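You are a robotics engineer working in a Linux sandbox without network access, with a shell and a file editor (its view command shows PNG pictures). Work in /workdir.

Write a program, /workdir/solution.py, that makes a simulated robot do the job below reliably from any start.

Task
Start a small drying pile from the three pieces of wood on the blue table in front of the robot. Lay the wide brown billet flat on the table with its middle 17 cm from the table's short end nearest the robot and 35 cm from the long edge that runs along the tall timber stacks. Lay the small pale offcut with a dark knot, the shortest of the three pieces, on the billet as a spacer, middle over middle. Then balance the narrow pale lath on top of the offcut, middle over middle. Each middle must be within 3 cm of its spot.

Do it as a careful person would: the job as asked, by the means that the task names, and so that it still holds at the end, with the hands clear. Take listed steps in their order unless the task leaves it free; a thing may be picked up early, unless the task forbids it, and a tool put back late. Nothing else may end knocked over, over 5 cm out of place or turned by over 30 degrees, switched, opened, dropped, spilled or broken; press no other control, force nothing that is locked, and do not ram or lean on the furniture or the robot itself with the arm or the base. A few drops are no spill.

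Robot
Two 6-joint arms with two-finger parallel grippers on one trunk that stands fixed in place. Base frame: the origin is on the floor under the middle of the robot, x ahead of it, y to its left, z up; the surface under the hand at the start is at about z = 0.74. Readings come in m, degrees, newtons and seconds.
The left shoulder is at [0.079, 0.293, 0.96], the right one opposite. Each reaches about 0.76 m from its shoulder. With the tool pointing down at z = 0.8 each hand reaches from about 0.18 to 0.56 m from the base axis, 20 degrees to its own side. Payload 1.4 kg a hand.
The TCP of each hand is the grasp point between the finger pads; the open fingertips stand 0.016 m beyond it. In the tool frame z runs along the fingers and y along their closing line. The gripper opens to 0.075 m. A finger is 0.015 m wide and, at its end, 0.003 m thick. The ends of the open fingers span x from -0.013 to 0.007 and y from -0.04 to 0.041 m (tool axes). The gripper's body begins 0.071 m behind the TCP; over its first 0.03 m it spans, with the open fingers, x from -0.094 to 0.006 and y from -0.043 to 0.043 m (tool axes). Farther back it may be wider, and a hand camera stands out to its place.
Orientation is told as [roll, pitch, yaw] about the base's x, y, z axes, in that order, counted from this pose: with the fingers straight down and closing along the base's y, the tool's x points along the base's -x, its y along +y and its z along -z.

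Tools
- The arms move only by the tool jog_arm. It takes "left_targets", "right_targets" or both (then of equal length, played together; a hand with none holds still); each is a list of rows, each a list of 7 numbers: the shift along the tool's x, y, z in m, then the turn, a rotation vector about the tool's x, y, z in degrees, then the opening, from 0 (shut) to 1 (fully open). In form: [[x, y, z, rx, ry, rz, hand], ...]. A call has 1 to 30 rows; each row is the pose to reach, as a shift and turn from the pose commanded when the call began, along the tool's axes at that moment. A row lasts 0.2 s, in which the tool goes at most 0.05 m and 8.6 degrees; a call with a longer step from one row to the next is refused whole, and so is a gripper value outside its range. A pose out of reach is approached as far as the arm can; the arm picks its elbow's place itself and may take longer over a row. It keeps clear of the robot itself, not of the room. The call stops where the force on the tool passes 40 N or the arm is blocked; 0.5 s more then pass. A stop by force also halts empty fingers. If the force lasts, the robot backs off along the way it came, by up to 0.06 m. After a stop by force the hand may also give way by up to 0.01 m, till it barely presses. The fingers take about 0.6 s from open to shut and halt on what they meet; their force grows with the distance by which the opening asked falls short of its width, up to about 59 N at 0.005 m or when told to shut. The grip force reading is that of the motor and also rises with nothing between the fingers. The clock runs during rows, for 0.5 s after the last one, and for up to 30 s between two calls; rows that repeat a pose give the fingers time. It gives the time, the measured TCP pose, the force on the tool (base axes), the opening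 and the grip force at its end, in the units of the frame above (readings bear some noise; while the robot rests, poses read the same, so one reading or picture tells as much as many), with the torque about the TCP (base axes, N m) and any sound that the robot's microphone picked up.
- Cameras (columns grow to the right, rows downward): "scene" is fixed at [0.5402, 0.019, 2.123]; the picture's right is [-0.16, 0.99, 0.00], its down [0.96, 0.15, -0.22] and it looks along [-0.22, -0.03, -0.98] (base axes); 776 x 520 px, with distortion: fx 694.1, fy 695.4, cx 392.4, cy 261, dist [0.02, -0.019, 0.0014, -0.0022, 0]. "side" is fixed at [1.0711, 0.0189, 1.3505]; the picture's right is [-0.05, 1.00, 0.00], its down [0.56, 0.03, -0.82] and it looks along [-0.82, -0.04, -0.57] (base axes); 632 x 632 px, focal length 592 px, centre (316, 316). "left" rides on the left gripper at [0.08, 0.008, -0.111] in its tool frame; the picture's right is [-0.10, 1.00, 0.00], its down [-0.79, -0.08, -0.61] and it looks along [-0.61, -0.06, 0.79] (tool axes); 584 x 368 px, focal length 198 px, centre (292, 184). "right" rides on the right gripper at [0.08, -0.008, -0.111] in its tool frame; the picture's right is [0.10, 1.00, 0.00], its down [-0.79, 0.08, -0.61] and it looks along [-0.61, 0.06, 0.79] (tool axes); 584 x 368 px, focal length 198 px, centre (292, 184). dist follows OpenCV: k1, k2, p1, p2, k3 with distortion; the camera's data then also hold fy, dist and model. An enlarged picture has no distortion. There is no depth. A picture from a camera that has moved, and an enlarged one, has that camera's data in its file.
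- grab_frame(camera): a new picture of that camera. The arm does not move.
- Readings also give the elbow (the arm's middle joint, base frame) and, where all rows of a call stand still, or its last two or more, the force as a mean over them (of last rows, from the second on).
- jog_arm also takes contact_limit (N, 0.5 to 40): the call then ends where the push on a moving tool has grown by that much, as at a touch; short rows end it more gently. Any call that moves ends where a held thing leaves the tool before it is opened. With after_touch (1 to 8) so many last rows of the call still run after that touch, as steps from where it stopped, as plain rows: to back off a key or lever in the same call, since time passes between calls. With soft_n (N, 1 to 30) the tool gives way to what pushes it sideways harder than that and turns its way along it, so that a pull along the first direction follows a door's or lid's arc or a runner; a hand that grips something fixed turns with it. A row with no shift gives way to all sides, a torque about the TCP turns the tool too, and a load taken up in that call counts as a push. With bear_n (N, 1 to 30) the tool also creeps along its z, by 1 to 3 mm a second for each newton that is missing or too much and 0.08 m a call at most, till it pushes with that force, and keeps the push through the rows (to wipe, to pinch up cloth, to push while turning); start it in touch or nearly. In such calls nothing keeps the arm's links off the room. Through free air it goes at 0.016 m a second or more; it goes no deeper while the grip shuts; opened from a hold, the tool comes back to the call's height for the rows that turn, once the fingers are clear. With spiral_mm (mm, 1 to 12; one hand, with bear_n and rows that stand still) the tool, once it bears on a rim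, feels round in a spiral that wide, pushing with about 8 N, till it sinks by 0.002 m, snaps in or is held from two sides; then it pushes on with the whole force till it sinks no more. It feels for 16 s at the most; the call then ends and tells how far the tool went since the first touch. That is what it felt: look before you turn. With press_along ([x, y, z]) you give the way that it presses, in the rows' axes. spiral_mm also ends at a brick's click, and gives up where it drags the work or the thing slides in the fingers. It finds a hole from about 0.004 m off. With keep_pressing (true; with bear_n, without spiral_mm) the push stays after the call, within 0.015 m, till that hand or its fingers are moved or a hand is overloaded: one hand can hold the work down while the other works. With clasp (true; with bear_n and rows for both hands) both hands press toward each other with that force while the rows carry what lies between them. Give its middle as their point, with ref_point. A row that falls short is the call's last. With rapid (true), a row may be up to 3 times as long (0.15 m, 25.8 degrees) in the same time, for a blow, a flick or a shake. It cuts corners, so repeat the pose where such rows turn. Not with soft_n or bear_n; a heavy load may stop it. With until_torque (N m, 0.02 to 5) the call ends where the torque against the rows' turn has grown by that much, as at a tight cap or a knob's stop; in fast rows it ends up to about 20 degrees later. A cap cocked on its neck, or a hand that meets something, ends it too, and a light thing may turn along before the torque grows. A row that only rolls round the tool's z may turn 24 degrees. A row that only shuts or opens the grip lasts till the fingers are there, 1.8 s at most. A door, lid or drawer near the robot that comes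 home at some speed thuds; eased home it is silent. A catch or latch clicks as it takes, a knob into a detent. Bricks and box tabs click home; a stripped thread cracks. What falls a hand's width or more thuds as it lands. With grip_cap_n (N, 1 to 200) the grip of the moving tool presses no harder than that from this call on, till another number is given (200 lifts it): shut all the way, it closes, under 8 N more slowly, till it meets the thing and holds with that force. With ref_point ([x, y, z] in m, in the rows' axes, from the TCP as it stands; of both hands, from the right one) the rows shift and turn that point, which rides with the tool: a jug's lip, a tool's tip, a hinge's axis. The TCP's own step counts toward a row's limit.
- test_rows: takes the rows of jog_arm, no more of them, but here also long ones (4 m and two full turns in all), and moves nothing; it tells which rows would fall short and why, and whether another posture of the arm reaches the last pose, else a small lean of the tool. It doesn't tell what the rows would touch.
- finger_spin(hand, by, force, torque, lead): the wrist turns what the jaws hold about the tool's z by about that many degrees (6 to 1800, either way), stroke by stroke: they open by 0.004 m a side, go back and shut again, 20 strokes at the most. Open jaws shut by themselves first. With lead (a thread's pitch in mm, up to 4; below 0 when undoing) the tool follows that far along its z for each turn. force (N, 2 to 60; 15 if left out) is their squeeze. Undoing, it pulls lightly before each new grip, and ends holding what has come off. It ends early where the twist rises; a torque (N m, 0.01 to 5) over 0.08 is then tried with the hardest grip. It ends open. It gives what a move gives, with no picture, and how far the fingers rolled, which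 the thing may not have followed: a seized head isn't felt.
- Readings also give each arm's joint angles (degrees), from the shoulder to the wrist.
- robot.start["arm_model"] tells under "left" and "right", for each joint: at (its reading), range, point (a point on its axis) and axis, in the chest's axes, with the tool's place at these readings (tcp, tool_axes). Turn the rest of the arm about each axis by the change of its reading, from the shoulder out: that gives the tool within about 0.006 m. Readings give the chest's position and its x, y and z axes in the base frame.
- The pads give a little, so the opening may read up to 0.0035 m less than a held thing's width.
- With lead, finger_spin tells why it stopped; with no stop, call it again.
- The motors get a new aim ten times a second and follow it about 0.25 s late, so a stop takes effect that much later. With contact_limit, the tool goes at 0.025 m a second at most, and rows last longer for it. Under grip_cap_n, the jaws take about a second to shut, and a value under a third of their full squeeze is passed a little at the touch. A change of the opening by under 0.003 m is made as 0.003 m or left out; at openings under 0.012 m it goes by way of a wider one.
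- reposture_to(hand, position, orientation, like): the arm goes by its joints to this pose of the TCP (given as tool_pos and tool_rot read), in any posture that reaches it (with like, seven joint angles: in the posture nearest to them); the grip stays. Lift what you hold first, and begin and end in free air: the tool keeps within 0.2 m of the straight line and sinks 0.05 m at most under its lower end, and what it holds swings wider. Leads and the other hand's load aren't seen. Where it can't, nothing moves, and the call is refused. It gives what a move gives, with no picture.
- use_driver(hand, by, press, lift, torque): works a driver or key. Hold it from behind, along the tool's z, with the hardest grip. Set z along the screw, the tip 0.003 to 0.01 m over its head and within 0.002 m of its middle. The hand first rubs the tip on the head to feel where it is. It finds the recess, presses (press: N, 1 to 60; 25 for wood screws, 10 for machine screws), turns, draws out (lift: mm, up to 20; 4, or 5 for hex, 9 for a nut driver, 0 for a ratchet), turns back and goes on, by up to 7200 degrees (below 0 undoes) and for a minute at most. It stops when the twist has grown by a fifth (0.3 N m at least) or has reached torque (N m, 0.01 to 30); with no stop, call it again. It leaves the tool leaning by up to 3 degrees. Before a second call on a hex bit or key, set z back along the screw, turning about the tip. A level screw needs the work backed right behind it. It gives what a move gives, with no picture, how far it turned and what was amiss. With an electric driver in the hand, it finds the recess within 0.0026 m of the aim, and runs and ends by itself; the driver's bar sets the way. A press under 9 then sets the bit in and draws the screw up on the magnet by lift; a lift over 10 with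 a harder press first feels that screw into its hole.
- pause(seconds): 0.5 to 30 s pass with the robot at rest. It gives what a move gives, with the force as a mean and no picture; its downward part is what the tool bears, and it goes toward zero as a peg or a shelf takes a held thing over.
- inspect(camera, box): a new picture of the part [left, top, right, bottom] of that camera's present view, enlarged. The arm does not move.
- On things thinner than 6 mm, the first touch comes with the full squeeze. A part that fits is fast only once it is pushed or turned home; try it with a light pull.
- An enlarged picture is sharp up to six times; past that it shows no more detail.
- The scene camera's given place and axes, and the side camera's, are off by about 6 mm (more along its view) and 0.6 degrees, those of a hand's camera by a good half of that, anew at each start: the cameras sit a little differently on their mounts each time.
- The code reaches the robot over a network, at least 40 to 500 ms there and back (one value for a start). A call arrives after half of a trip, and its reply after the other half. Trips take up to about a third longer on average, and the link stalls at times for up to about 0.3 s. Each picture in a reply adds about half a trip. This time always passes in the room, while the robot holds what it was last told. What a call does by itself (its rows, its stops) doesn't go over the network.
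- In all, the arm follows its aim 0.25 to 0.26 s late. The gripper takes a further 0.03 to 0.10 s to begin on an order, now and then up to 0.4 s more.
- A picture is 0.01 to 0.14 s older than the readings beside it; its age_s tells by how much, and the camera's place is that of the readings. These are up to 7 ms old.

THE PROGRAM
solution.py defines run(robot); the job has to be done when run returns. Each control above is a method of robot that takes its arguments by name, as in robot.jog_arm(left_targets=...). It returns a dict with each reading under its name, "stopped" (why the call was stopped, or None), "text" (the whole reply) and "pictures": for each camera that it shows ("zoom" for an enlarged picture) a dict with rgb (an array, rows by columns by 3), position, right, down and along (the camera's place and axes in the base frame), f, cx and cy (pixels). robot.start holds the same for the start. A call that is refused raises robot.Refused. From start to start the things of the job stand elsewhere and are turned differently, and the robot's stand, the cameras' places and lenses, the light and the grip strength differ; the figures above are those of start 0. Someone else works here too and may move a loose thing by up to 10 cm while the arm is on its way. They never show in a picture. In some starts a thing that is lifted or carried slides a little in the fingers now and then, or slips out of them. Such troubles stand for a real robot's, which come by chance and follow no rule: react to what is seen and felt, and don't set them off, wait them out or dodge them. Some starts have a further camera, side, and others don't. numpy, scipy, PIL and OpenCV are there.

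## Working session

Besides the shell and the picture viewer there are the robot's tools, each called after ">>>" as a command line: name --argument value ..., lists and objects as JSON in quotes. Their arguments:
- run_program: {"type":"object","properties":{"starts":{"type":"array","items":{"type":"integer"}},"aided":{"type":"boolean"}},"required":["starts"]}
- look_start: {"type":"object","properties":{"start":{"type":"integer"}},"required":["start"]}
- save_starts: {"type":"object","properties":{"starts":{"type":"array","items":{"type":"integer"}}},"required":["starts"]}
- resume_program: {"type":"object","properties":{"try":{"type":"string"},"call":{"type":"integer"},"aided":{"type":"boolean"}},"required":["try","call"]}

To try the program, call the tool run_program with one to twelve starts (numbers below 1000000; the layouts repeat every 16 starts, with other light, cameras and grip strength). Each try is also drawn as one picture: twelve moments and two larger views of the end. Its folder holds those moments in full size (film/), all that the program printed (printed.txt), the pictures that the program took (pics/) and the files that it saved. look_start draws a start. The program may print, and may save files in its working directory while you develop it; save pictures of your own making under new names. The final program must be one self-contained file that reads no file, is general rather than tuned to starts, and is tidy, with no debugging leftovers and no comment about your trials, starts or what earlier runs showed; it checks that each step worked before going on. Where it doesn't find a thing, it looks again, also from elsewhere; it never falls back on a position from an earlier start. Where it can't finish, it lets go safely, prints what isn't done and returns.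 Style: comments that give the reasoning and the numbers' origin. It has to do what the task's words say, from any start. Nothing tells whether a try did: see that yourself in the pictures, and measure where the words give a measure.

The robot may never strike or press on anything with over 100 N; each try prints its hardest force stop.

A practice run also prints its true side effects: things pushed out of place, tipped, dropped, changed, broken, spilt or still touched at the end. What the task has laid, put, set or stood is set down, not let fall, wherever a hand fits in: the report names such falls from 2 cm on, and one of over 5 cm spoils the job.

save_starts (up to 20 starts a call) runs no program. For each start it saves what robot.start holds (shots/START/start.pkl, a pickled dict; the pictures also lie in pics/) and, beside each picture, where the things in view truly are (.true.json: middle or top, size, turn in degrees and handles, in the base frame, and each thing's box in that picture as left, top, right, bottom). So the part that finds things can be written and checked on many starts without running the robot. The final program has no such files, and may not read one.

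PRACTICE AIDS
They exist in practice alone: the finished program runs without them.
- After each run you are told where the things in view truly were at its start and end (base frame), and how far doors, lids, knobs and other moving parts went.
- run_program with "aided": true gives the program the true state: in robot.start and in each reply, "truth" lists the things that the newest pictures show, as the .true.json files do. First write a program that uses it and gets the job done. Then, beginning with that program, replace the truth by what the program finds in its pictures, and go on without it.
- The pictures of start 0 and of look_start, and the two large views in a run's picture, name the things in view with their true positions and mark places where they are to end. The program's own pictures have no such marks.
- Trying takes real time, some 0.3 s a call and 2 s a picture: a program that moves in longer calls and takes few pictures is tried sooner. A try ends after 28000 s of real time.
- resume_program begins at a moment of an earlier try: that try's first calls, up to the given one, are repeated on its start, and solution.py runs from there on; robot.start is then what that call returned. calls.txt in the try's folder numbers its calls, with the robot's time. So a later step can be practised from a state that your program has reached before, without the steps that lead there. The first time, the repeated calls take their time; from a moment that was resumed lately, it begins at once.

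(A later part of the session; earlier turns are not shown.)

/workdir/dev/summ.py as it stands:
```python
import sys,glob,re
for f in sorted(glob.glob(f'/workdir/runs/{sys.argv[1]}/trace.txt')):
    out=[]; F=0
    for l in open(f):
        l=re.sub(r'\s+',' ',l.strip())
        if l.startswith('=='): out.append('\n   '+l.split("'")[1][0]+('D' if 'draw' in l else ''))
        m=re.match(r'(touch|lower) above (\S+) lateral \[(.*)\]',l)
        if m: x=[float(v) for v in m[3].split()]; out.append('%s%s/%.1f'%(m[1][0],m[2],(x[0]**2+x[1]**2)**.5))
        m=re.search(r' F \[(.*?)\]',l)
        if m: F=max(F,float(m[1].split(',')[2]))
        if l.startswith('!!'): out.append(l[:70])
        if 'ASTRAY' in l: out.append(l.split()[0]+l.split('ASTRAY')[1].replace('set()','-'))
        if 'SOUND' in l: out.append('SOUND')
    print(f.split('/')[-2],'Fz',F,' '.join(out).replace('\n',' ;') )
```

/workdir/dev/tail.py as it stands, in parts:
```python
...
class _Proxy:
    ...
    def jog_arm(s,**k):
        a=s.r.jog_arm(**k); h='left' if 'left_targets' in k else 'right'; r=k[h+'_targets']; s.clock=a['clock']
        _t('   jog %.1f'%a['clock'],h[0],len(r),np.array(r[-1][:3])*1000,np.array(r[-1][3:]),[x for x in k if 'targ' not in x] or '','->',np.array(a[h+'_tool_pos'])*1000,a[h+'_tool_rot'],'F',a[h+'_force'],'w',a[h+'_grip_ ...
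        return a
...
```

```bash
cd /workdir/dev; ls ../runs/015_start13003; sed -n 1,30p ../runs/015_start13003/calls.txt | cut -c1-300; python3 summ.py '016*'; grep -v jog ../runs/016_start14009/trace.txt | cut -c1-330 | head -30
```

```text
calls.txt
film
film.png
log.pkl
pics
printed.txt
solution.py
trace.txt
1 4.6 s jog_arm
2 7.6 s jog_arm
3 7.7 s grab_frame
4 15.2 s grab_frame
5 19.6 s jog_arm
6 19.7 s grab_frame
7 19.8 s grab_frame
8 21.9 s jog_arm
9 22.0 s grab_frame
10 22.3 s grab_frame
11 23.5 s jog_arm
12 24.2 s jog_arm
13 25.0 s jog_arm
14 25.8 s jog_arm
15 26.6 s jog_arm
16 27.4 s jog_arm
17 28.2 s jog_arm
18 29.3 s jog_arm
19 30.9 s jog_arm
20 31.0 s grab_frame
21 31.1 s grab_frame
22 32.5 s jog_arm
23 33.5 s jog_arm
24 34.4 s jog_arm
25 35.4 s jog_arm
26 36.4 s jog_arm
27 37.4 s jog_arm
28 38.2 s jog_arm
29 39.2 s jog_arm
30 40.2 s jog_arm
016_start14000 Fz 11.2  ;   bD t-1.7/1.3  ;   b l-0.1/2.4 !! will drop after 4 of 9 !! Setback('the billet has slipped out of the fingers') look#10 [{'billet'}]  ;   b l0.8/0.2 l-3.0/2.3 t-1.7/0.9  ;   o l0.9/1.4 l-2.7/1.2 t0.5/1.9  ;   l l0.7/0.6 l-0.1/0.8 t0.0/0.8
016_start14001 Fz 5.0  ;   b l-0.5/0.6 l0.7/1.3 t-1.1/0.6  ;   o l-1.0/0.6 l-0.1/0.6 t-1.0/0.6  ;   l l0.8/1.0 !! will drop after 16 of 22 !! Setback('the lath has slipped out of the fingers') look#21 [{'lath'}]  ;   l l0.9/3.1 l-1.0/0.3 t-2.8/0.2
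016_start14002 Fz 5.7  ;   b l-0.9/0.2 !! will drop after 8 of 10 !! Setback('the billet has slipped out of the fingers') look#7 [{'billet'}]  ;   b l0.4/1.7 l0.7/2.1 t-2.4/0.7  ;   o l0.7/4.3 l-0.2/1.9 t-0.9/1.4  ;   l l0.4/0.5 l-1.8/0.5 t-1.4/0.3
016_start14003 Fz 12.1  ;   l l-0.4/1.2 !! will drop after 27 of 32 !! Setback('the lath has slipped out of the fingers') look#8 [{'lath'}]  ;   bD t-2.4/0.1 look#12 [{'billet'}]  ;   b l-1.3/0.8 l-0.3/1.7 t-0.7/1.7  ;   o l-0.5/0.7 l-1.6/0.5 t0.9/2.2  ;   l l-0.1/0.5 l0.3/1.0 t-1.2/1.2
016_start14004 Fz 4.4  ;   b l-0.5/0.9 !! will drop after 5 of 7 !! Setback('the billet has slipped out of the fingers') look#7 [{'billet'}]  ;   b l-0.3/0.8 l1.4/1.2 t-4.4/1.4  ;   o l0.7/0.5 l-0.7/0.3 t1.4/0.3  ;   l l1.4/2.8 l-0.4/1.0 t2.5/2.5
016_start14005 Fz 6.0  ;   b l-1.8/0.9 l-1.5/2.1 t3.5/0.8  ;   o l-1.3/0.3 l-4.1/2.1 t-0.2/0.9  ;   l l0.1/2.1 !! will drop after 9 of 32 !! Setback('the lath has slipped out of the fingers') look#21 [{'lath'}]  ;   l l0.6/0.4 l1.1/0.9 t1.5/0.8
016_start14006 Fz 5.7  ;   b l0.5/0.1 l0.7/2.2 t-1.7/1.2  ;   o l0.7/1.5 l-0.5/0.1 t3.2/1.4  ;   l l1.0/1.2 !! will drop after 8 of 32 !! Setback('the lath has slipped out of the fingers') look#21 [{'lath'}]  ;   l l-1.0/0.3 l0.7/2.4 t-5.6/2.0  ;   l l-2.6/3.5 l-1.1/0.2 t2.5/1.8
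016_start14007 Fz 6.0  ;   b l-0.4/1.9 !! will drop after 2 of 8 !! Setback('the billet has slipped out of the fingers')  ;   b l-1.0/0.5 l-1.2/0.6 t-3.8/1.8  ;   o l0.1/3.3 l0.7/0.6 t3.1/1.4  ;   l l-3.7/1.2 l-0.3/0.2 t1.6/0.3
016_start14008 Fz 5.6 look#1 [{'offcut'}]  ;   b l-0.3/0.6 l0.8/1.1 t-0.4/0.5  ;   o l-0.8/3.1 !! will drop after 5 of 19 !! Setback('the offcut has slipped out of the fingers') look#14 [{'offcut'}]  ;   o l-3.2/2.1 l-0.9/2.0 t1.7/1.7  ;   l l0.5/2.2 l0.6/3.5 t-2.1/0.8  ;   l l1.1/0.8 l-0.7/1.5 t2.3/3.2
016_start14009 Fz 10.0 look#2 [{'offcut'}]  ;   bD look#3 [-, {'lath', 'billet', 'offcut'}] !! Setback('not where it should be: billet, lath, offcut') look#4 [{'lath', 'billet', 'offcut'}]  ;   o l1.3/2.5 l-1.8/1.5 t0.1/0.7  ;   bD t-3.3/0.0 look#16 [{'billet'}]  ;   bD t-4.5/0.8 look#20 [{'billet'}]  ;   bD t-4.8/0.8  ;   b l-0.7/2.1 !! will drop after 3 of 7 !! Setback('the billet has slipped out of the fingers') look#29 [{'billet'}]  ;   b l-0.3/1.0 l0.7/0.6 t-3.3/0.5  ;   o l0.1/1.6 l-2.3/0.9 t1.8/0.6  ;   l l-1.0/4.4 l-1.8/2.6 t-3.1/2.1  ;   l l-4.2/3.9 l1.3/1.2 t-2.2/1.7
look#0 | b [191.9 -90.3 749. ] [-0.  -0.  90.1] err [ 5.9 -4.3  0. ] tilt 0 | o [ 252.6 -410.2  751.5] [-0.  -0.   1.4] err [ -79.4 -603.2    0.5] tilt 0 | l [ 355.  -366.4  751. ] [ 0. -0. -0.] err [ 9.  -0.4 -0. ] tilt 0 
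look#1 l dhand [ 1.  -4.6  0.7] [-0.6  1.3  0.1] drift [ 1.  -4.6  0.7] [-0.6  1.3  0.1] | b [191.6 -88.  749. ] [ 0.  -0.  90.6] err [ 5.6 -2.  -0. ] tilt 0 | l [ 355.1 -368.   751. ] [0.  0.  0.2] err [ 9.1 -2.   0. ] tilt 0 | o [ 252.6 -410.2  751.5] [0.  0.  1.4] err [ -79.4 -603.2    0.5] tilt 0 
look#2 r dhand [2.  0.5 3. ] [2.5 0.4 0.3] drift [2.  0.5 3. ] [2.5 0.4 0.3] | b [191.6 -88.5 749. ] [ 0.   0.  90.4] err [ 5.6 -2.5 -0. ] tilt 0 | l [ 355.  -368.2  751. ] [-0.   0.   0.2] err [ 9.  -2.2  0. ] tilt 0 | o [ 252.6 -410.2  751.5] [0.  0.  1.4] err [ -79.4 -603.2    0.5] tilt 0 ASTRAY [{'offcut'}]
== draw ('billet', 'left', 'draw', 10) cost 4.0 [287.1 -35.1 749. ] 90
look#3 l dhand [ 3.   0.6 -4.5] [0.2 0.2 0.4] drift [ 4.1 -4.  -3.9] [-0.4  1.5  0.5] | b [189.6 -88.1 749. ] [ 0.  -0.  90.4] err [ 3.6 -2.1  0. ] tilt 0 | l [ 354.7 -368.1  751. ] [ 0. -0. -0.] err [ 8.7 -2.1  0. ] tilt 0 | o [ 252.6 -410.2  751.5] [0.  0.  1.4] err [ -79.4 -603.2    0.5] tilt 0 ASTRAY [set(), {'lath', 'billet
!! Setback('not where it should be: billet, lath, offcut')
look#4 | b [191.9 -89.1 749. ] [-0.   0.  90.1] err [ 5.9 -3.1 -0. ] tilt 0 | l [ 354.2 -367.9  751. ] [-0.   0.  -0.1] err [ 8.2 -1.9  0. ] tilt 0 | o [ 252.6 -410.2  751.5] [0.  0.  1.4] err [ -79.4 -603.2    0.5] tilt 0 ASTRAY [{'lath', 'billet', 'offcut'}]
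look#5 | b [162.6 -88.6 749. ] [ 0.  -0.  89.7] err [-23.4  -2.6  -0. ] tilt 0 | o [309.3 188.6 751.5] [ 0.  -0.  -0.6] err [-22.7  -4.4   0.5] tilt 0 | l [ 320.8 -367.8  751. ] [-0.   0.  -0.1] err [-25.2  -1.8   0. ] tilt 0 
== carry ('offcut', 'left', 0, 0, 0) cost 1.5 [491.  167.  751.5] -91
look#6 l dhand [-19.7   1.1   1.5] [-2.1  1.  -1.1] drift [-18.7  -3.5   2.1] [-2.7  2.3 -1. ] | b [162.6 -89.3 749. ] [-0.  -0.  89.6] err [-23.4  -3.3   0. ] tilt 0 | l [ 320.5 -368.   751. ] [-0.  0.  0.] err [-25.5  -2.   -0. ] tilt 0 | o [312.1 189.8 751.5] [-0.   0.  -0.3] err [-19.9  -3.2   0.5] tilt 0 
look#7 l dhand [-1.  -0.3 -0.9] [-0.  0. -0.] drift [-19.7  -3.9   1.2] [-2.7  2.3 -1.1] | b [162.1 -88.9 749. ] [-0.  -0.  89.8] err [-23.9  -2.9   0. ] tilt 0 | l [ 320.7 -368.   751. ] [-0.  0. -0.] err [-25.3  -2.   -0. ] tilt 0 | o [312.8 189.6 751.5] [-0.   0.  -0.1] err [-19.2  -3.4   0.5] tilt 0 
  lower above 1.3 lateral [-2.5  0.5]
look#8 l dhand [-0.2  0.4 -0.1] [-0.  -0.1 -0. ] drift [-20.   -3.5   1.1] [-2.7  2.2 -1.1] | b [162.2 -89.  749. ] [-0.  -0.  89.8] err [-23.8  -3.   -0. ] tilt 0 | l [ 320.7 -368.   751. ] [-0.  0. -0.] err [-25.3  -2.   -0. ] tilt 0 | o [313.2 189.  751.5] [ 0.   0.  -0.1] err [-18.8  -4.    0.5] tilt 0 
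look#9 l dhand [ 0. -0.  0.] [ 0. -0.  0.] drift [-20.   -3.5   1.1] [-2.7  2.2 -1.1] | b [162.2 -89.  749. ] [-0.  -0.  89.8] err [-23.8  -3.   -0. ] tilt 0 | l [ 320.7 -368.   751. ] [-0.  0. -0.] err [-25.3  -2.   -0. ] tilt 0 | o [313.  189.7 779.5] [-0.2  0.6 -0.1] err [-19.   -4.3   1.5] tilt 0 
look#10 l dhand [-0.   0.3 -1.2] [ 0.7 -0.5 -0.1] drift [-20.   -3.2  -0.2] [-2.   1.8 -1.2] | b [162.1 -88.8 749. ] [-0.  -0.  89.8] err [-23.9  -2.8  -0. ] tilt 0 | l [ 320.7 -368.   751. ] [-0.  0.  0.] err [-25.3  -2.   -0. ] tilt 0 | o [406.4 178.8 781.4] [  1.1  -0.5 -45. ] err [-19.6  -6.2   2.4] tilt 2 
look#11 l dhand [ 1.2  0.4 -2.9] [-0.  -0.9 -0.2] drift [-18.7  -2.7  -3.1] [-2.1  0.9 -1.4] | b [162.2 -88.9 749. ] [-0.  -0.  89.8] err [-23.8  -2.9  -0. ] tilt 0 | l [ 320.8 -368.   751. ] [-0.   0.   0.1] err [-25.2  -2.   -0. ] tilt 0 | o [490.6 164.2 773.6] [  1.1  -0.1 -90.6] err [-18.4  -5.8   0.6] tilt 1 
  lower above -1.8 lateral [-0.9  1.2]
look#12 l dhand [-0.1  0.   0.1] [-0.1  0.  -0. ] drift [-18.8  -2.7  -3. ] [-2.1  0.9 -1.4] | b [162.3 -88.8 749. ] [-0.  -0.  89.8] err [-23.7  -2.8  -0. ] tilt 0 | l [ 320.7 -368.   751. ] [-0.   0.   0.1] err [-25.3  -2.   -0. ] tilt 0 | o [491.6 168.4 761.9] [ -0.5   0.2 -90.7] err [-17.4  -4.6  -0.1] tilt 1 
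  touch above 0.1 lateral [0.6 0.4]
look#13 | b [162.3 -88.8 749. ] [-0.  -0.  89.8] err [-23.7  -2.8  -0. ] tilt 0 | l [ 320.8 -368.   751. ] [-0.  0.  0.] err [-25.2  -2.   -0. ] tilt 0 | o [487.1 168.6 751.5] [ -0.   -0.  -90.2] err [-23.9  -4.4   0.5] tilt 0 
== draw ('billet', 'left', 'draw', 0) cost 4.4 [292.5 -14.3 749. ] 90
look#14 l dhand [-0.   4.6 -4. ] [1.5 1.3 1.1] drift [-18.8   1.8  -7. ] [-0.7  2.2 -0.3] | b [162.  -88.2 749. ] [-0.  -0.  89.9] err [-24.   -2.2  -0. ] tilt 0 | l [ 320.9 -368.   751. ] [ 0. -0. -0.] err [-25.1  -2.    0. ] tilt 0 | o [486.8 168.7 751.5] [ -0.   -0.  -89.9] err [-24.2  -4.3   0.5] tilt 0 
look#15 l dhand [-0.1  0.4 -0.9] [0.1 0.1 0. ] drift [-18.9   2.3  -7.9] [-0.6  2.2 -0.2] | b [162. -88. 749.] [-0.  0. 90.] err [-24.  -2.  -0.] tilt 0 | l [ 320.9 -368.   751. ] [ 0.  -0.   0.1] err [-25.1  -2.    0. ] tilt 0 | o [486.8 168.8 751.5] [ -0.    0.  -89.7] err [-24.2  -4.2   0.5] tilt 0 
  touch above -3.3 lateral [-0.  0.]
look#16 | b [292.1 -13.5 749. ] [-0.  0. 90.] err [107.1  73.5  -0. ] tilt 0 | l [ 320.8 -368.   751. ] [ 0. -0.  0.] err [-25.2  -2.    0. ] tilt 0 | o [486.7 168.9 751.5] [ -0.    0.  -89.7] err [-24.3  -4.1   0.5] tilt 0 ASTRAY [{'billet'}]
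look#17 | b [161.  -89.8 749. ] [ 0.   0.  89.8] err [-24.   -2.8  -0. ] tilt 0 | o [486.7 168.9 751.5] [ -0.    0.  -89.7] err [-24.3  -4.1   0.5] tilt 0 | l [ 320.8 -368.   751. ] [ 0. -0.  0.] err [-25.2  -2.    0. ] tilt 0 
== draw ('billet', 'left', 'draw', 0) cost 4.1 [291.2 -15.4 749. ] 90
look#18 l dhand [ 0.2 -0.6 -0.7] [-0.3  0.2 -0.3] drift [-18.6   1.7  -8.6] [-0.8  2.5 -0.6] | b [160.3 -89.5 749. ] [-0.   0.  89.9] err [-24.7  -2.5  -0. ] tilt 0 | l [ 320.9 -368.   751. ] [ 0.  -0.   0.1] err [-25.1  -2.   -0. ] tilt 0 | o [486.8 168.9 751.5] [ -0.   -0.  -89.7] err [-24.2  -4.1   0.5] tilt 0 
look#19 l dhand [-0.   0.3 -0.4] [0.1 0.  0. ] drift [-18.6   2.   -9. ] [-0.8  2.5 -0.5] | b [160.3 -89.4 749. ] [-0.   0.  89.9] err [-24.7  -2.4  -0. ] tilt 0 | l [ 320.9 -368.   751. ] [ 0.  -0.   0.1] err [-25.1  -2.    0. ] tilt 0 | o [486.7 168.8 751.5] [ -0.   -0.  -89.7] err [-24.3  -4.2   0.5] tilt 0 
  touch above -4.5 lateral [-0.5  0.6]
```

View /workdir/runs/016_start14009/film.png

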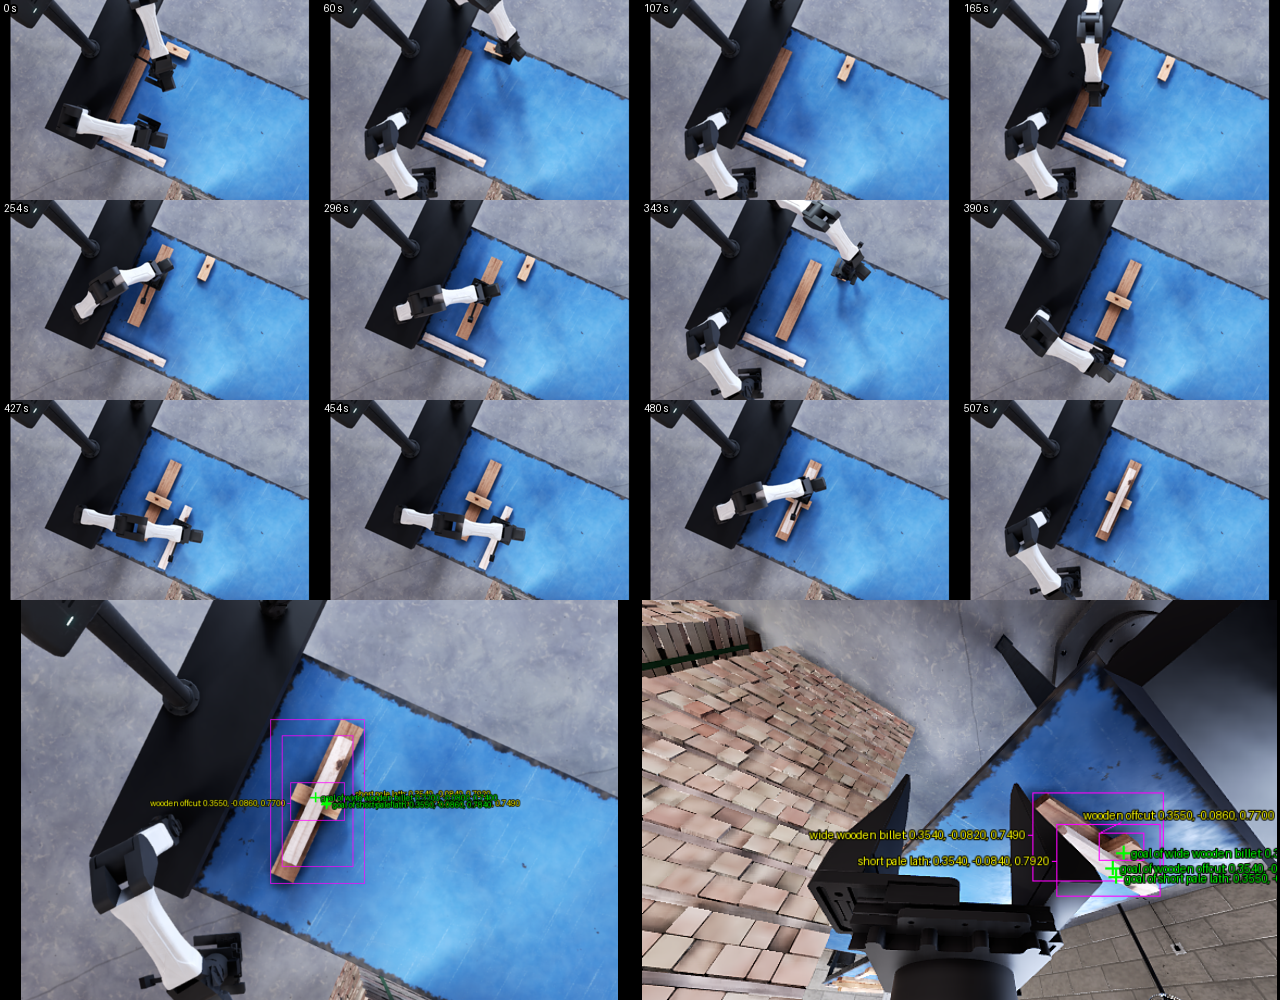

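```bash
cd /workdir/dev; ls ../runs/016_start14009/pics | head -12; python3 - <<'EOF'
import cv2,glob,numpy as np
d='/workdir/runs/016_start14009/pics/'
fs=sorted(glob.glob(d+'*.png'))[:6]; print(fs)
ims=[cv2.imread(f) for f in fs]
H=max(i.shape[0] for i in ims); W=max(i.shape[1] for i in ims)
ims=[np.pad(i,((0,H-i.shape[0]),(0,W-i.shape[1]),(0,0))) for i in ims]
cv2.imwrite('/workdir/pics/o.png',np.vstack([np.hstack(ims[:2]),np.hstack(ims[2:4]),np.hstack(ims[4:6])]))
EOF
grep -n "" ../runs/016_start14009/trace.txt | awk '/look#15 /,/look#24 /' | cut -c1-230
```

```text
000_left.json
000_left.png
000_right.json
000_right.png
000_scene.json
000_scene.png
000_side.json
000_side.png
004_scene.json
004_scene.png
005_side.json
005_side.png
['/workdir/runs/016_start14009/pics/000_left.png', '/workdir/runs/016_start14009/pics/000_right.png', '/workdir/runs/016_start14009/pics/000_scene.png', '/workdir/runs/016_start14009/pics/000_side.png', '/workdir/runs/016_start14009/pics/004_scene.png', '/workdir/runs/016_start14009/pics/005_side.png']
58:look#15 l dhand [-0.1  0.4 -0.9] [0.1 0.1 0. ] drift [-18.9   2.3  -7.9] [-0.6  2.2 -0.2] | b [162. -88. 749.] [-0.  0. 90.] err [-24.  -2.  -0.] tilt 0 | l [ 320.9 -368.   751. ] [ 0.  -0.   0.1] err [-25.1  -2.    0. ] tilt 0
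59:   jog 118.7 l 2 [1.1 3.2 4. ] [ 0.  -0.2  0.5  0. ]  -> [193.  -80.7 798.5] [0.9, -2.0, 0.3] F [1.6, -1.6, 0.1] w 0.0 38.8  
60:   jog 119.9 l 2 [-0.7 -2.2  4. ] [ 0.3 -0.2 -0.1  0. ]  -> [192.9 -81.2 797.1] [0.8, -2.1, 0.3] F [-2.1, 3.6, 1.3] w 0.0 39.5  
61:   jog 121.1 l 2 [-0.8 -1.7  4. ] [ 0.2 -0.1 -0.1  0. ]  -> [194.8 -86.3 793.8] [-0.1, -2.7, 0.4] F [-0.5, 0.9, 0.4] w 0.0 39.4  
62:   jog 122.3 l 2 [1.1 3.5 3.9] [-0.7  0.5  0.   0. ]  -> [193.4 -83.1 789.3] [0.6, -2.4, 0.1] F [-1.7, 3.9, 1.7] w 0.0 39.2  
63:   jog 123.5 l 2 [-0.3  0.2  4. ] [ 0.   0.2 -0.3  0. ]  -> [194.2 -82.6 785.3] [0.7, -2.3, 0.2] F [0.5, 0.5, 1.3] w 0.0 38.7  
64:   jog 124.7 l 2 [ 0.5 -0.3  4. ] [ 0.1  0.1 -0.2  0. ]  -> [194.  -83.1 781.3] [0.6, -2.4, 0.5] F [0.4, -0.6, 2.3] w 0.0 39.4  
65:   jog 126.0 l 2 [0.3 0.2 4. ] [0.  0.2 0.1 0. ]  -> [194.4 -82.6 778.8] [0.7, -2.0, 0.5] F [-2.2, 3.7, 2.1] w 0.0 39.1  
66:   jog 127.2 l 2 [ 0.7 -0.3  4. ] [ 0.1 -0.2  0.1  0. ]  -> [193.5 -83.  778.6] [0.6, -2.1, 0.3] F [1.0, -0.9, 4.9] w 0.0 39.4  
67:   jog 128.6 l 3 [-0.3  0.1 -8. ] [-0. -0.  0.  0.]  -> [193.8 -82.8 779. ] [0.6, -2.1, 0.4] F [1.6, -1.8, 2.3] w 0.0 39.5  
68:  touch above -3.3 lateral [-0.  0.]
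69:   jog 131.0 l 26 [-130.4   74.1   -0.3] [0. 0. 0. 0.] ['bear_n', 'press_along'] -> [196.3 -81.6 777.7] [-0.4, -0.3, 0.0] F [-1.0, -1.3, 7.7] w 0.0 39.2  
70:   jog 132.0 l 26 [-128.    72.7   -0.3] [0. 0. 0. 0.] ['bear_n', 'press_along'] -> [196.3 -81.6 777.6] [-0.4, -0.3, 0.0] F [-1.0, -1.4, 9.2] w 0.0 39.6  
71:   jog 133.0 l 26 [-128.    72.7   -0.3] [0. 0. 0. 0.] ['bear_n', 'press_along'] -> [196.3 -81.6 777.6] [-0.4, -0.3, 0.0] F [-1.9, -1.5, 9.3] w 0.0 39.4  
72:   jog 134.0 l 26 [-128.    72.7   -0.3] [0. 0. 0. 0.] ['bear_n', 'press_along'] -> [196.3 -81.6 777.6] [-0.4, -0.3, 0.0] F [-0.6, -1.5, 9.3] w 0.0 39.2  
73:   jog 136.4 l 30 [ 512.2 -290.8    1.2] [0. 0. 0. 0.] ['bear_n', 'press_along'] -> [185.4 -90.5 778.9] [0.5, -3.0, 0.8] F [2.6, 4.9, 9.2] w 0.0 39.5  
74:   jog 137.8 l 6 [ -1.8   0.3 -35. ] [ 0. -0. -0.  0.]  -> [176.8 -94.  779.9] [0.3, -3.0, 0.0] F [-1.1, 4.6, 2.7] w 0.0 39.6  
75:   jog 142.6 l 20 [-110.2  622.5 -149.1] [-0.1  0.8 29.8  1. ]  -> [272.5 527.  935.3] [2.2, -0.2, -29.4] F [-4.4, -4.3, -2.4] w 0.0749 0.0  
76:look#16 | b [292.1 -13.5 749. ] [-0.  0. 90.] err [107.1  73.5  -0. ] tilt 0 | l [ 320.8 -368.   751. ] [ 0. -0.  0.] err [-25.2  -2.    0. ] tilt 0 | o [486.7 168.9 751.5] [ -0.    0.  -89.7] err [-24.3  -4.1   0.5] tilt 0 AST
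77:look#17 | b [161.  -89.8 749. ] [ 0.   0.  89.8] err [-24.   -2.8  -0. ] tilt 0 | o [486.7 168.9 751.5] [ -0.    0.  -89.7] err [-24.3  -4.1   0.5] tilt 0 | l [ 320.8 -368.   751. ] [ 0. -0.  0.] err [-25.2  -2.    0. ] tilt 0 
78:== draw ('billet', 'left', 'draw', 0) cost 4.1 [291.2 -15.4 749. ] 90
79:   jog 151.9 l 17 [-230.7 -574.2   46.2] [  0.9  -1.3 -29.6   0. ]  -> [194.5 -83.5 875. ] [-0.5, -2.3, 0.0] F [-3.7, 8.1, -0.6] w 0.0 39.2  
80:look#18 l dhand [ 0.2 -0.6 -0.7] [-0.3  0.2 -0.3] drift [-18.6   1.7  -8.6] [-0.8  2.5 -0.6] | b [160.3 -89.5 749. ] [-0.   0.  89.9] err [-24.7  -2.5  -0. ] tilt 0 | l [ 320.9 -368.   751. ] [ 0.  -0.   0.1] err [-25.1  -2.   
81:   jog 155.3 l 5 [ 5.1  0.6 72.4] [-1.4 -0.1 -0.6  0. ]  -> [192.7 -83.  806.7] [0.8, -2.1, 0.6] F [0.5, -0.4, 1.6] w 0.0 39.3  
82:look#19 l dhand [-0.   0.3 -0.4] [0.1 0.  0. ] drift [-18.6   2.   -9. ] [-0.8  2.5 -0.5] | b [160.3 -89.4 749. ] [-0.   0.  89.9] err [-24.7  -2.4  -0. ] tilt 0 | l [ 320.9 -368.   751. ] [ 0.  -0.   0.1] err [-25.1  -2.    0.
83:   jog 157.8 l 2 [ 0.8 -1.   4. ] [ 0.  -0.3 -0.1  0. ]  -> [192.7 -84.7 801.7] [0.7, -2.3, 0.6] F [0.8, -0.8, 0.7] w 0.0 38.9  
84:   jog 159.0 l 2 [0.9 0.8 4. ] [-0.  -0.2 -0.1  0. ]  -> [192.5 -84.1 798.1] [0.9, -2.9, 1.0] F [0.3, 0.9, 1.5] w 0.0 39.3  
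85:   jog 160.3 l 2 [0.7 0.2 4. ] [0.2 0.4 0.3 0. ]  -> [192.6 -84.1 794.7] [0.7, -3.0, 0.7] F [0.1, 0.9, 2.1] w 0.0 39.1  
86:   jog 161.5 l 2 [0.8 0.2 4. ] [-0.   0.5  0.   0. ]  -> [191.  -82.7 789.2] [1.1, -2.5, 0.7] F [0.0, 0.7, 1.4] w 0.0 39.1  
87:   jog 162.7 l 2 [-0.8 -1.2  4. ] [ 0.4 -0.   0.   0. ]  -> [191.7 -84.6 784.6] [0.6, -2.6, 0.8] F [-0.6, 0.1, 1.7] w 0.0 39.1  
88:   jog 163.9 l 2 [-0.1  0.7  4. ] [-0.1  0.1  0.1  0. ]  -> [192.1 -84.5 782.2] [0.4, -2.5, 0.5] F [0.7, -0.7, 1.2] w 0.0 39.1  
89:   jog 165.1 l 2 [0.3 0.6 4. ] [-0.3 -0.  -0.2  0. ]  -> [191.2 -83.  779. ] [0.9, -2.4, 0.5] F [-0.5, 2.2, 2.9] w 0.0 39.5  
90:   jog 166.3 l 2 [-0.6 -0.9  4. ] [ 0.2 -0.1 -0.2  0. ]  -> [191.4 -83.1 778.8] [0.9, -2.3, 0.5] F [-2.0, 5.2, 3.5] w 0.0 39.1  
91:   jog 167.5 l 2 [-0.4 -0.8  4. ] [ 0.2 -0.2 -0.2  0. ]  -> [191.8 -83.  778.5] [1.1, -2.2, 0.6] F [-3.7, 6.9, 6.2] w 0.0 39.9  
92:   jog 168.7 l 2 [-0.3  0.2 -8. ] [-0. -0. -0.  0.]  -> [191.5 -83.2 779.2] [1.1, -2.2, 0.6] F [-1.7, 2.5, 1.4] w 0.0 39.7  
93:  touch above -4.5 lateral [-0.5  0.6]
94:   jog 171.0 l 26 [-130.3   74.3   -0.3] [0. 0. 0. 0.] ['bear_n', 'press_along'] -> [191.5 -83.3 778.2] [1.0, -1.9, 0.7] F [-2.1, 5.7, 8.7] w 0.0 39.5  
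95:   jog 172.0 l 26 [-130.4   74.3   -0.3] [0. 0. 0. 0.] ['bear_n', 'press_along'] -> [191.5 -83.4 778.2] [1.0, -1.9, 0.7] F [-2.0, 5.1, 8.4] w 0.0 39.5  
96:   jog 173.0 l 26 [-130.4   74.3   -0.3] [0. 0. 0. 0.] ['bear_n', 'press_along'] -> [191.4 -83.4 778.2] [1.0, -1.9, 0.7] F [-2.4, 5.5, 9.2] w 0.0 39.2  
97:   jog 174.0 l 26 [-130.5   74.4   -0.3] [0. 0. 0. 0.] ['bear_n', 'press_along'] -> [191.4 -83.4 778.2] [1.0, -1.9, 0.7] F [-1.7, 6.8, 8.6] w 0.0 38.9  
98:   jog 176.4 l 30 [ 521.7 -297.4    1.1] [0. 0. 0. 0.] ['bear_n', 'press_along'] -> [178.1 -95.3 779.1] [0.9, -2.5, 1.0] F [1.2, 5.5, 8.4] w 0.0 39.1  
99:   jog 177.3 l 6 [ -1.5   0.5 -35. ] [-0.  0. -0.  0.]  -> [178.4 -92.9 780.2] [1.4, -2.4, 1.0] F [1.2, -0.2, 1.2] w 0.0 39.6 stopped in row 1 (left hand): the arm was blocked (hand on something outside); the commanded pose is 
100:   jog 179.3 l 6 [ -1.5   0.9 -35. ] [0. 0. 0. 0.]  -> [177.4 -90.7 804.7] [2.0, -2.2, 0.9] F [0.7, -0.3, -2.1] w 0.0 39.4  
101:   jog 184.0 l 19 [-116.   621.2 -108.3] [ 1.2 -0.7 30.4  1. ]  -> [273.4 521.8 936.8] [1.6, -2.4, -29.3] F [-3.2, -3.1, -2.0] w 0.0747 0.1  
102:look#20 | b [290.6 -14.9 749. ] [-0.   0.  89.9] err [114.6  81.1  -0. ] tilt 0 | l [ 320.8 -368.   751. ] [ 0. -0.  0.] err [-25.2  -2.    0. ] tilt 0 | o [486.7 168.9 751.5] [ -0.   -0.  -89.7] err [-24.3  -4.1   0.5] tilt 0
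103:look#21 | b [152.1 -97.6 749. ] [ 0.   0.  89.7] err [-23.9  -1.6  -0. ] tilt 0 | o [486.7 168.9 751.5] [ -0.   -0.  -89.7] err [-24.3  -4.1   0.5] tilt 0 | l [ 320.8 -368.   751. ] [ 0. -0.  0.] err [-25.2  -2.    0. ] tilt 0
104:== draw ('billet', 'left', 'draw', 10) cost 5.7 [282.3 -23.2 749. ] 90
105:   jog 192.2 l 17 [-219.2 -581.2   60.9] [  2.2  10.3 -29.8   0. ]  -> [190.2 -87.7 878.4] [0.0, 6.8, 0.1] F [-2.7, 6.2, -0.3] w 0.0 37.2  
106:look#22 l dhand [-0.   0.2  1.7] [-0.7 -0.2  0.1] drift [-18.6   2.2  -7.3] [-1.4  2.3 -0.5] | b [152.2 -97.  749. ] [-0.  -0.  89.7] err [-23.8  -1.   -0. ] tilt 0 | l [ 320.9 -368.   751. ] [ 0.  -0.   0.1] err [-25.1  -2.  
107:   jog 195.4 l 5 [-2.9 -4.1 76.4] [-1.4  1.  -0.4  0. ]  -> [183.2 -94.8 805.2] [1.3, 7.4, 1.0] F [0.0, 0.0, 1.5] w 0.0 37.0  
108:look#23 l dhand [-0.   0.7 -1. ] [0.2 0.1 0. ] drift [-18.6   2.8  -8.2] [-1.2  2.4 -0.4] | b [152.5 -96.7 749. ] [-0.  -0.  89.6] err [-23.5  -0.7  -0. ] tilt 0 | l [ 320.9 -368.1  751. ] [0.  0.  0.1] err [-25.1  -2.1   0. ]
109:   jog 197.9 l 2 [-1.6  2.4  3.9] [0.  0.3 0.5 0. ]  -> [181.8 -92.1 800.2] [1.6, 8.1, 0.6] F [-0.4, 0.6, 1.6] w 0.0 36.5  
110:   jog 199.1 l 2 [-2.9 -0.2  3.6] [ 0.4 -0.5  0.1  0. ]  -> [183.  -92.6 795. ] [1.2, 7.9, 0.5] F [-0.5, -0.2, 0.9] w 0.0 37.0  
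111:   jog 200.3 l 2 [-1.7  0.3  3.8] [-0.  -0.3 -0.   0. ]  -> [182.7 -91.2 790.2] [0.9, 7.7, 0.5] F [0.3, -1.8, 0.4] w 0.0 36.7  
112:   jog 201.5 l 2 [-2.  -1.   3.8] [-0.3 -0.1 -0.   0. ]  -> [183.2 -89.9 787.2] [1.2, 7.9, 0.2] F [-2.7, 1.7, 0.8] w 0.0 36.9  
113:   jog 202.7 l 2 [-1.5 -2.3  3.8] [ 0.  -0.3 -0.3  0. ]  -> [184.5 -91.7 782.9] [1.3, 7.7, 0.5] F [-0.8, 3.2, 0.6] w 0.0 37.1  
114:   jog 203.9 l 2 [-0.2 -0.6  4. ] [ 0.1 -0.1 -0.   0. ]  -> [184.5 -92.5 780.3] [1.1, 7.6, 0.4] F [-1.5, 2.5, 0.9] w 0.0 37.5  
115:   jog 205.2 l 2 [-0.2  0.3  4. ] [-0.1  0.  -0.1  0. ]  -> [184.6 -92.9 779. ] [1.1, 7.6, 0.4] F [-1.7, 4.0, 2.6] w 0.0 36.8  
116:   jog 206.4 l 2 [-0.1  0.7  4. ] [-0.1  0.  -0.1  0. ]  -> [184.2 -93.3 778.8] [1.0, 7.6, 0.4] F [-0.8, 3.1, 3.9] w 0.0 36.9  
117:   jog 207.6 l 2 [-0.5  1.1  4. ] [-0.2  0.  -0.1  0. ]  -> [184.7 -93.2 778.6] [1.2, 7.6, 0.6] F [-2.6, 3.9, 6.5] w 0.0 37.0  
118:   jog 208.8 l 2 [ 1.1  0.2 -7.9] [0. 0. 0. 0.]  -> [184.9 -92.5 779.1] [1.3, 7.7, 0.6] F [-1.7, 2.2, 2.2] w 0.0 36.6  
119:  touch above -4.8 lateral [ 0.7 -0.3]
120:   jog 214.8 l 26 [-128.2   74.5  -22.7] [0. 0. 0. 0.] ['bear_n', 'press_along'] -> [296.6 -31.4 774.6] [-2.1, 12.3, 0.7] F [-6.3, 0.0, 10.0] w 0.0 36.7  
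121:   jog 217.6 l 10 [-19.4  11.3  -3.4] [0. 0. 0. 0.] ['bear_n', 'press_along'] -> [313.8 -20.7 774.2] [-2.1, 12.8, 0.8] F [-6.7, -0.3, 10.0] w 0.0 36.8  
122:   jog 220.6 l 11 [ 21.5 -12.5   3.8] [0. 0. 0. 0.] ['bear_n', 'press_along'] -> [311.1 -23.3 775.2] [-1.2, 10.5, 1.3] F [4.6, -1.9, 10.0] w 0.0 37.0  
123:   jog 222.6 l 6 [  6.4  -0.7 -34.4] [-0.  0.  0.  0.]  -> [310.7 -19.8 777.3] [1.3, 8.4, 1.0] F [3.2, -2.7, -0.9] w 0.0 37.0  
124:   jog 227.0 l 18 [  45.8  550.8 -143.5] [ -2.8 -10.6  30.3   1. ]  -> [278.  528.8 950. ] [3.6, -1.6, -29.6] F [1.5, -0.2, 0.1] w 0.0747 0.1  
125:look#24 | b [264.6 -33.9 749. ] [-0.   0.  90.6] err [-23.4   0.1   0. ] tilt 0 | l [ 320.9 -368.   751. ] [0. 0. 0.] err [-25.1  -2.    0. ] tilt 0 | o [486.7 168.8 751.5] [ -0.   -0.  -89.7] err [-24.3  -4.2   0.5] tilt 0 
```

View /workdir/pics/o.png

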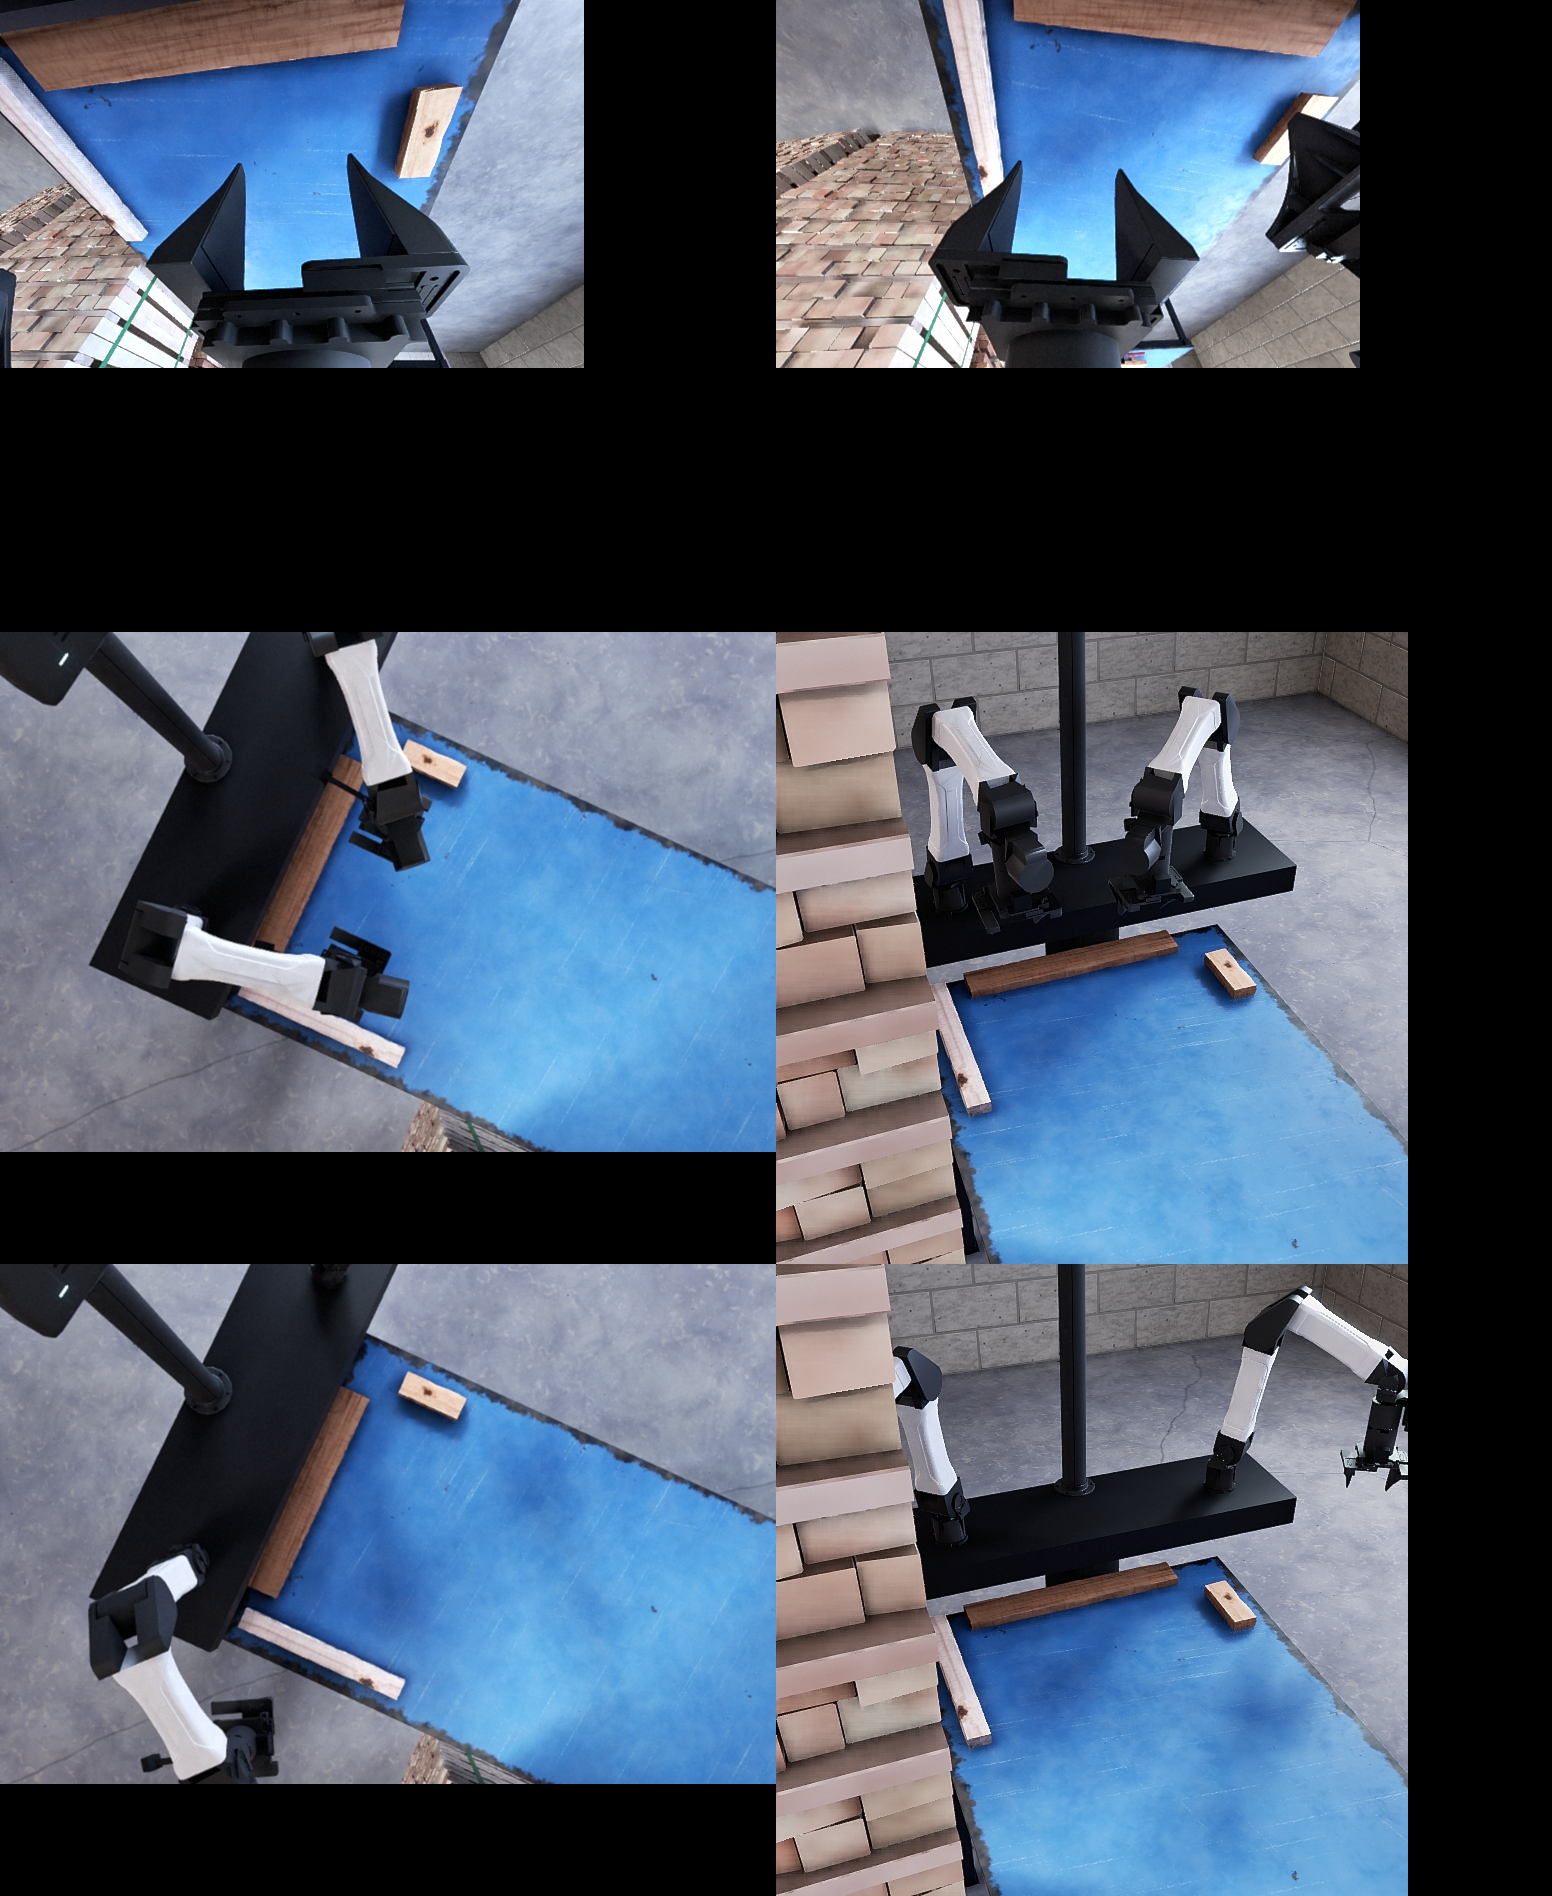

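```bash
cd /workdir; awk '$2>127 && $2<133' runs/016_start14009/calls.txt; cat > solution.py <<'EOF'
import numpy as np
def run(robot):
    print([k for k in robot.start.keys()])
    for i in range(3):
        a=robot.jog_arm(right_targets=[[.0011,.0017,.0039,-.2,-.2,.2,1]]*2)
        print({k:v for k,v in a.items() if k not in ('pictures','truth','text') and 'left' not in k}); print(a['text'][:900])
    t=robot.test_rows(right_targets=[[.0011,.0017,.0039,-.2,-.2,.2,1],[0,0,.01,0,0,0,1],[0,0,.03,0,0,0,1],[0,0,-.03,0,0,0,1]])
    print(t)
EOF
```

```text
68 127.2 s jog_arm
69 128.6 s jog_arm
70 131.0 s jog_arm
71 132.0 s jog_arm
```

>>> resume_program --try "015_start13003" --call 12

```text
start 13003: the program ran to its end; ended at 27 s after 4 calls; force stops 0; side effects: none; picture: runs/017_start13003/film.png
truly, at the start (base frame, m): wide wooden billet middle [0.241, 0.027, 0.749], turned 180.0 degrees; far table top top [0.37, -0.08, 0.74], turned 90.0 degrees; wooden offcut middle [0.456, 0.238, 0.751], turned 90.0 degrees; short pale lath middle [0.505, -0.358, 0.751], turned 90.0 degrees
truly, at the end (base frame, m): wide wooden billet middle [0.241, 0.027, 0.749], turned 180.0 degrees; far table top top [0.37, -0.08, 0.74], turned 90.0 degrees; wooden offcut middle [0.456, 0.238, 0.751], turned 90.0 degrees; short pale lath middle [0.505, -0.358, 0.751], turned 90.0 degrees
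1]
right_tool_rot: [-2.4, -1.6, 87.2]
right_force: [0.8, 0.3, 0.3]
right_ft_torque: [0.02, 0.02, 0.05]
right_grip_width: 0.075
right_grip_force: 0.1
right_joint angles: [65.9, 39.1, 0.0, 95.1, 43.4, 91.6, -21.4]
right_elbow: [0.136, -0.13, 1.1651]
right hand out of reach, approached as far as the arm can: row 1 (row 1: the arm would meet the robot's body; short by 0.005 m and 0.0 degrees)
right joints allow a turn about the tool's z of: [140.0, 0.0]
chest position: [0.0001, 0.0001, 0.9598]
chest axes: [[1.0, 0.0, 0.0], [0.0, 1.0, 0.0], [0.0, 0.0, 1.0]]
{'stopped': None, 'clock': 26.6, 'right_tool_pos': [0.2317, 0.032, 0.7961], 'right_tool_rot': [-2.4, -1.6, 87.2], 'right_force': [0.1, -0.7, 1.7], 'right_ft_torque': [-0.04, -0.03, 0.03], 'right_grip_width': 0.075, 'right_grip_force': 0.1, 'right_joint angles': [65.9, 39.1, 0.0, 95.1, 43.4, 91.6, -21.4], 'right_elbow': [0.136, -0.13, 1.1651], 'right hand out of reach, approached as far as the arm can': "row 1 (row 1: the arm would meet the robot's body; short by 0.004 m and 0.0 degrees)", "right joints allow a turn about the tool's z of": [140.0, 0.0], 'chest position': [0.0001, 0.0001, 0.9598], 'chest axes': [[1.0, 0.0, 0.0], [0.0, 1.0, 0.0], [0.0, 0.0, 1.0]]}
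clock: 26.6
left_tool_pos: [0.2577, 0.5292, 0.9326]
left_tool_rot: [0.0, 0.3, -29.9]
left_force: [-2.6, -1.7, -0.6]
left_ft_torque: [0.0, 0.0, 0.02]
left_grip_width: 0.075
left_grip_force: 0.1
left_joint angles: [-41.1, 10.1, 0.0, 104.4, 65.5, 90.3, -71.0]
left_elbow: [0.1099, 0.3441, 1.2201]
right_tool_pos: [0.2317, 0.032, 0.7961]
right_tool_rot: [-2.4, -1.6, 87.2]
right_force: [0.1, -0.7, 1.7]
right_ft_torque: [-0.04, -0.03, 0.03]
right_grip_width: 0.075
right_grip_force: 0.1
right_joint angles: [65.9, 39.1, 0.0, 95.1, 43.4, 91.6, -21.4]
right_elbow: [0.136, -0.13, 1.1651]
right hand out of reach, approached as far as the arm can: row 1 (row 1: the arm would meet the robot's body; short by 0.004 m and 0.0 degrees)
right joints allow a turn about the tool's z of: [140.0, 0.0]
chest position: [0.0001, 0.0001, 0.9598]
chest axes: [[1.0, 0.0, 0.0], [0.0, 1.0, 0.0], [0.0, 0.0, 1.0]]
{'stopped': None, 'text': "right hand would fall short: row 1 (row 1: the arm would meet the robot's body; short by 0.004 m and 0.0 degrees; another posture of the arm reaches the last pose)", 'right hand would fall short': "row 1 (row 1: the arm would meet the robot's body; short by 0.004 m and 0.0 degrees; another posture of the arm reaches the last pose)", 'pictures': {}}
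```

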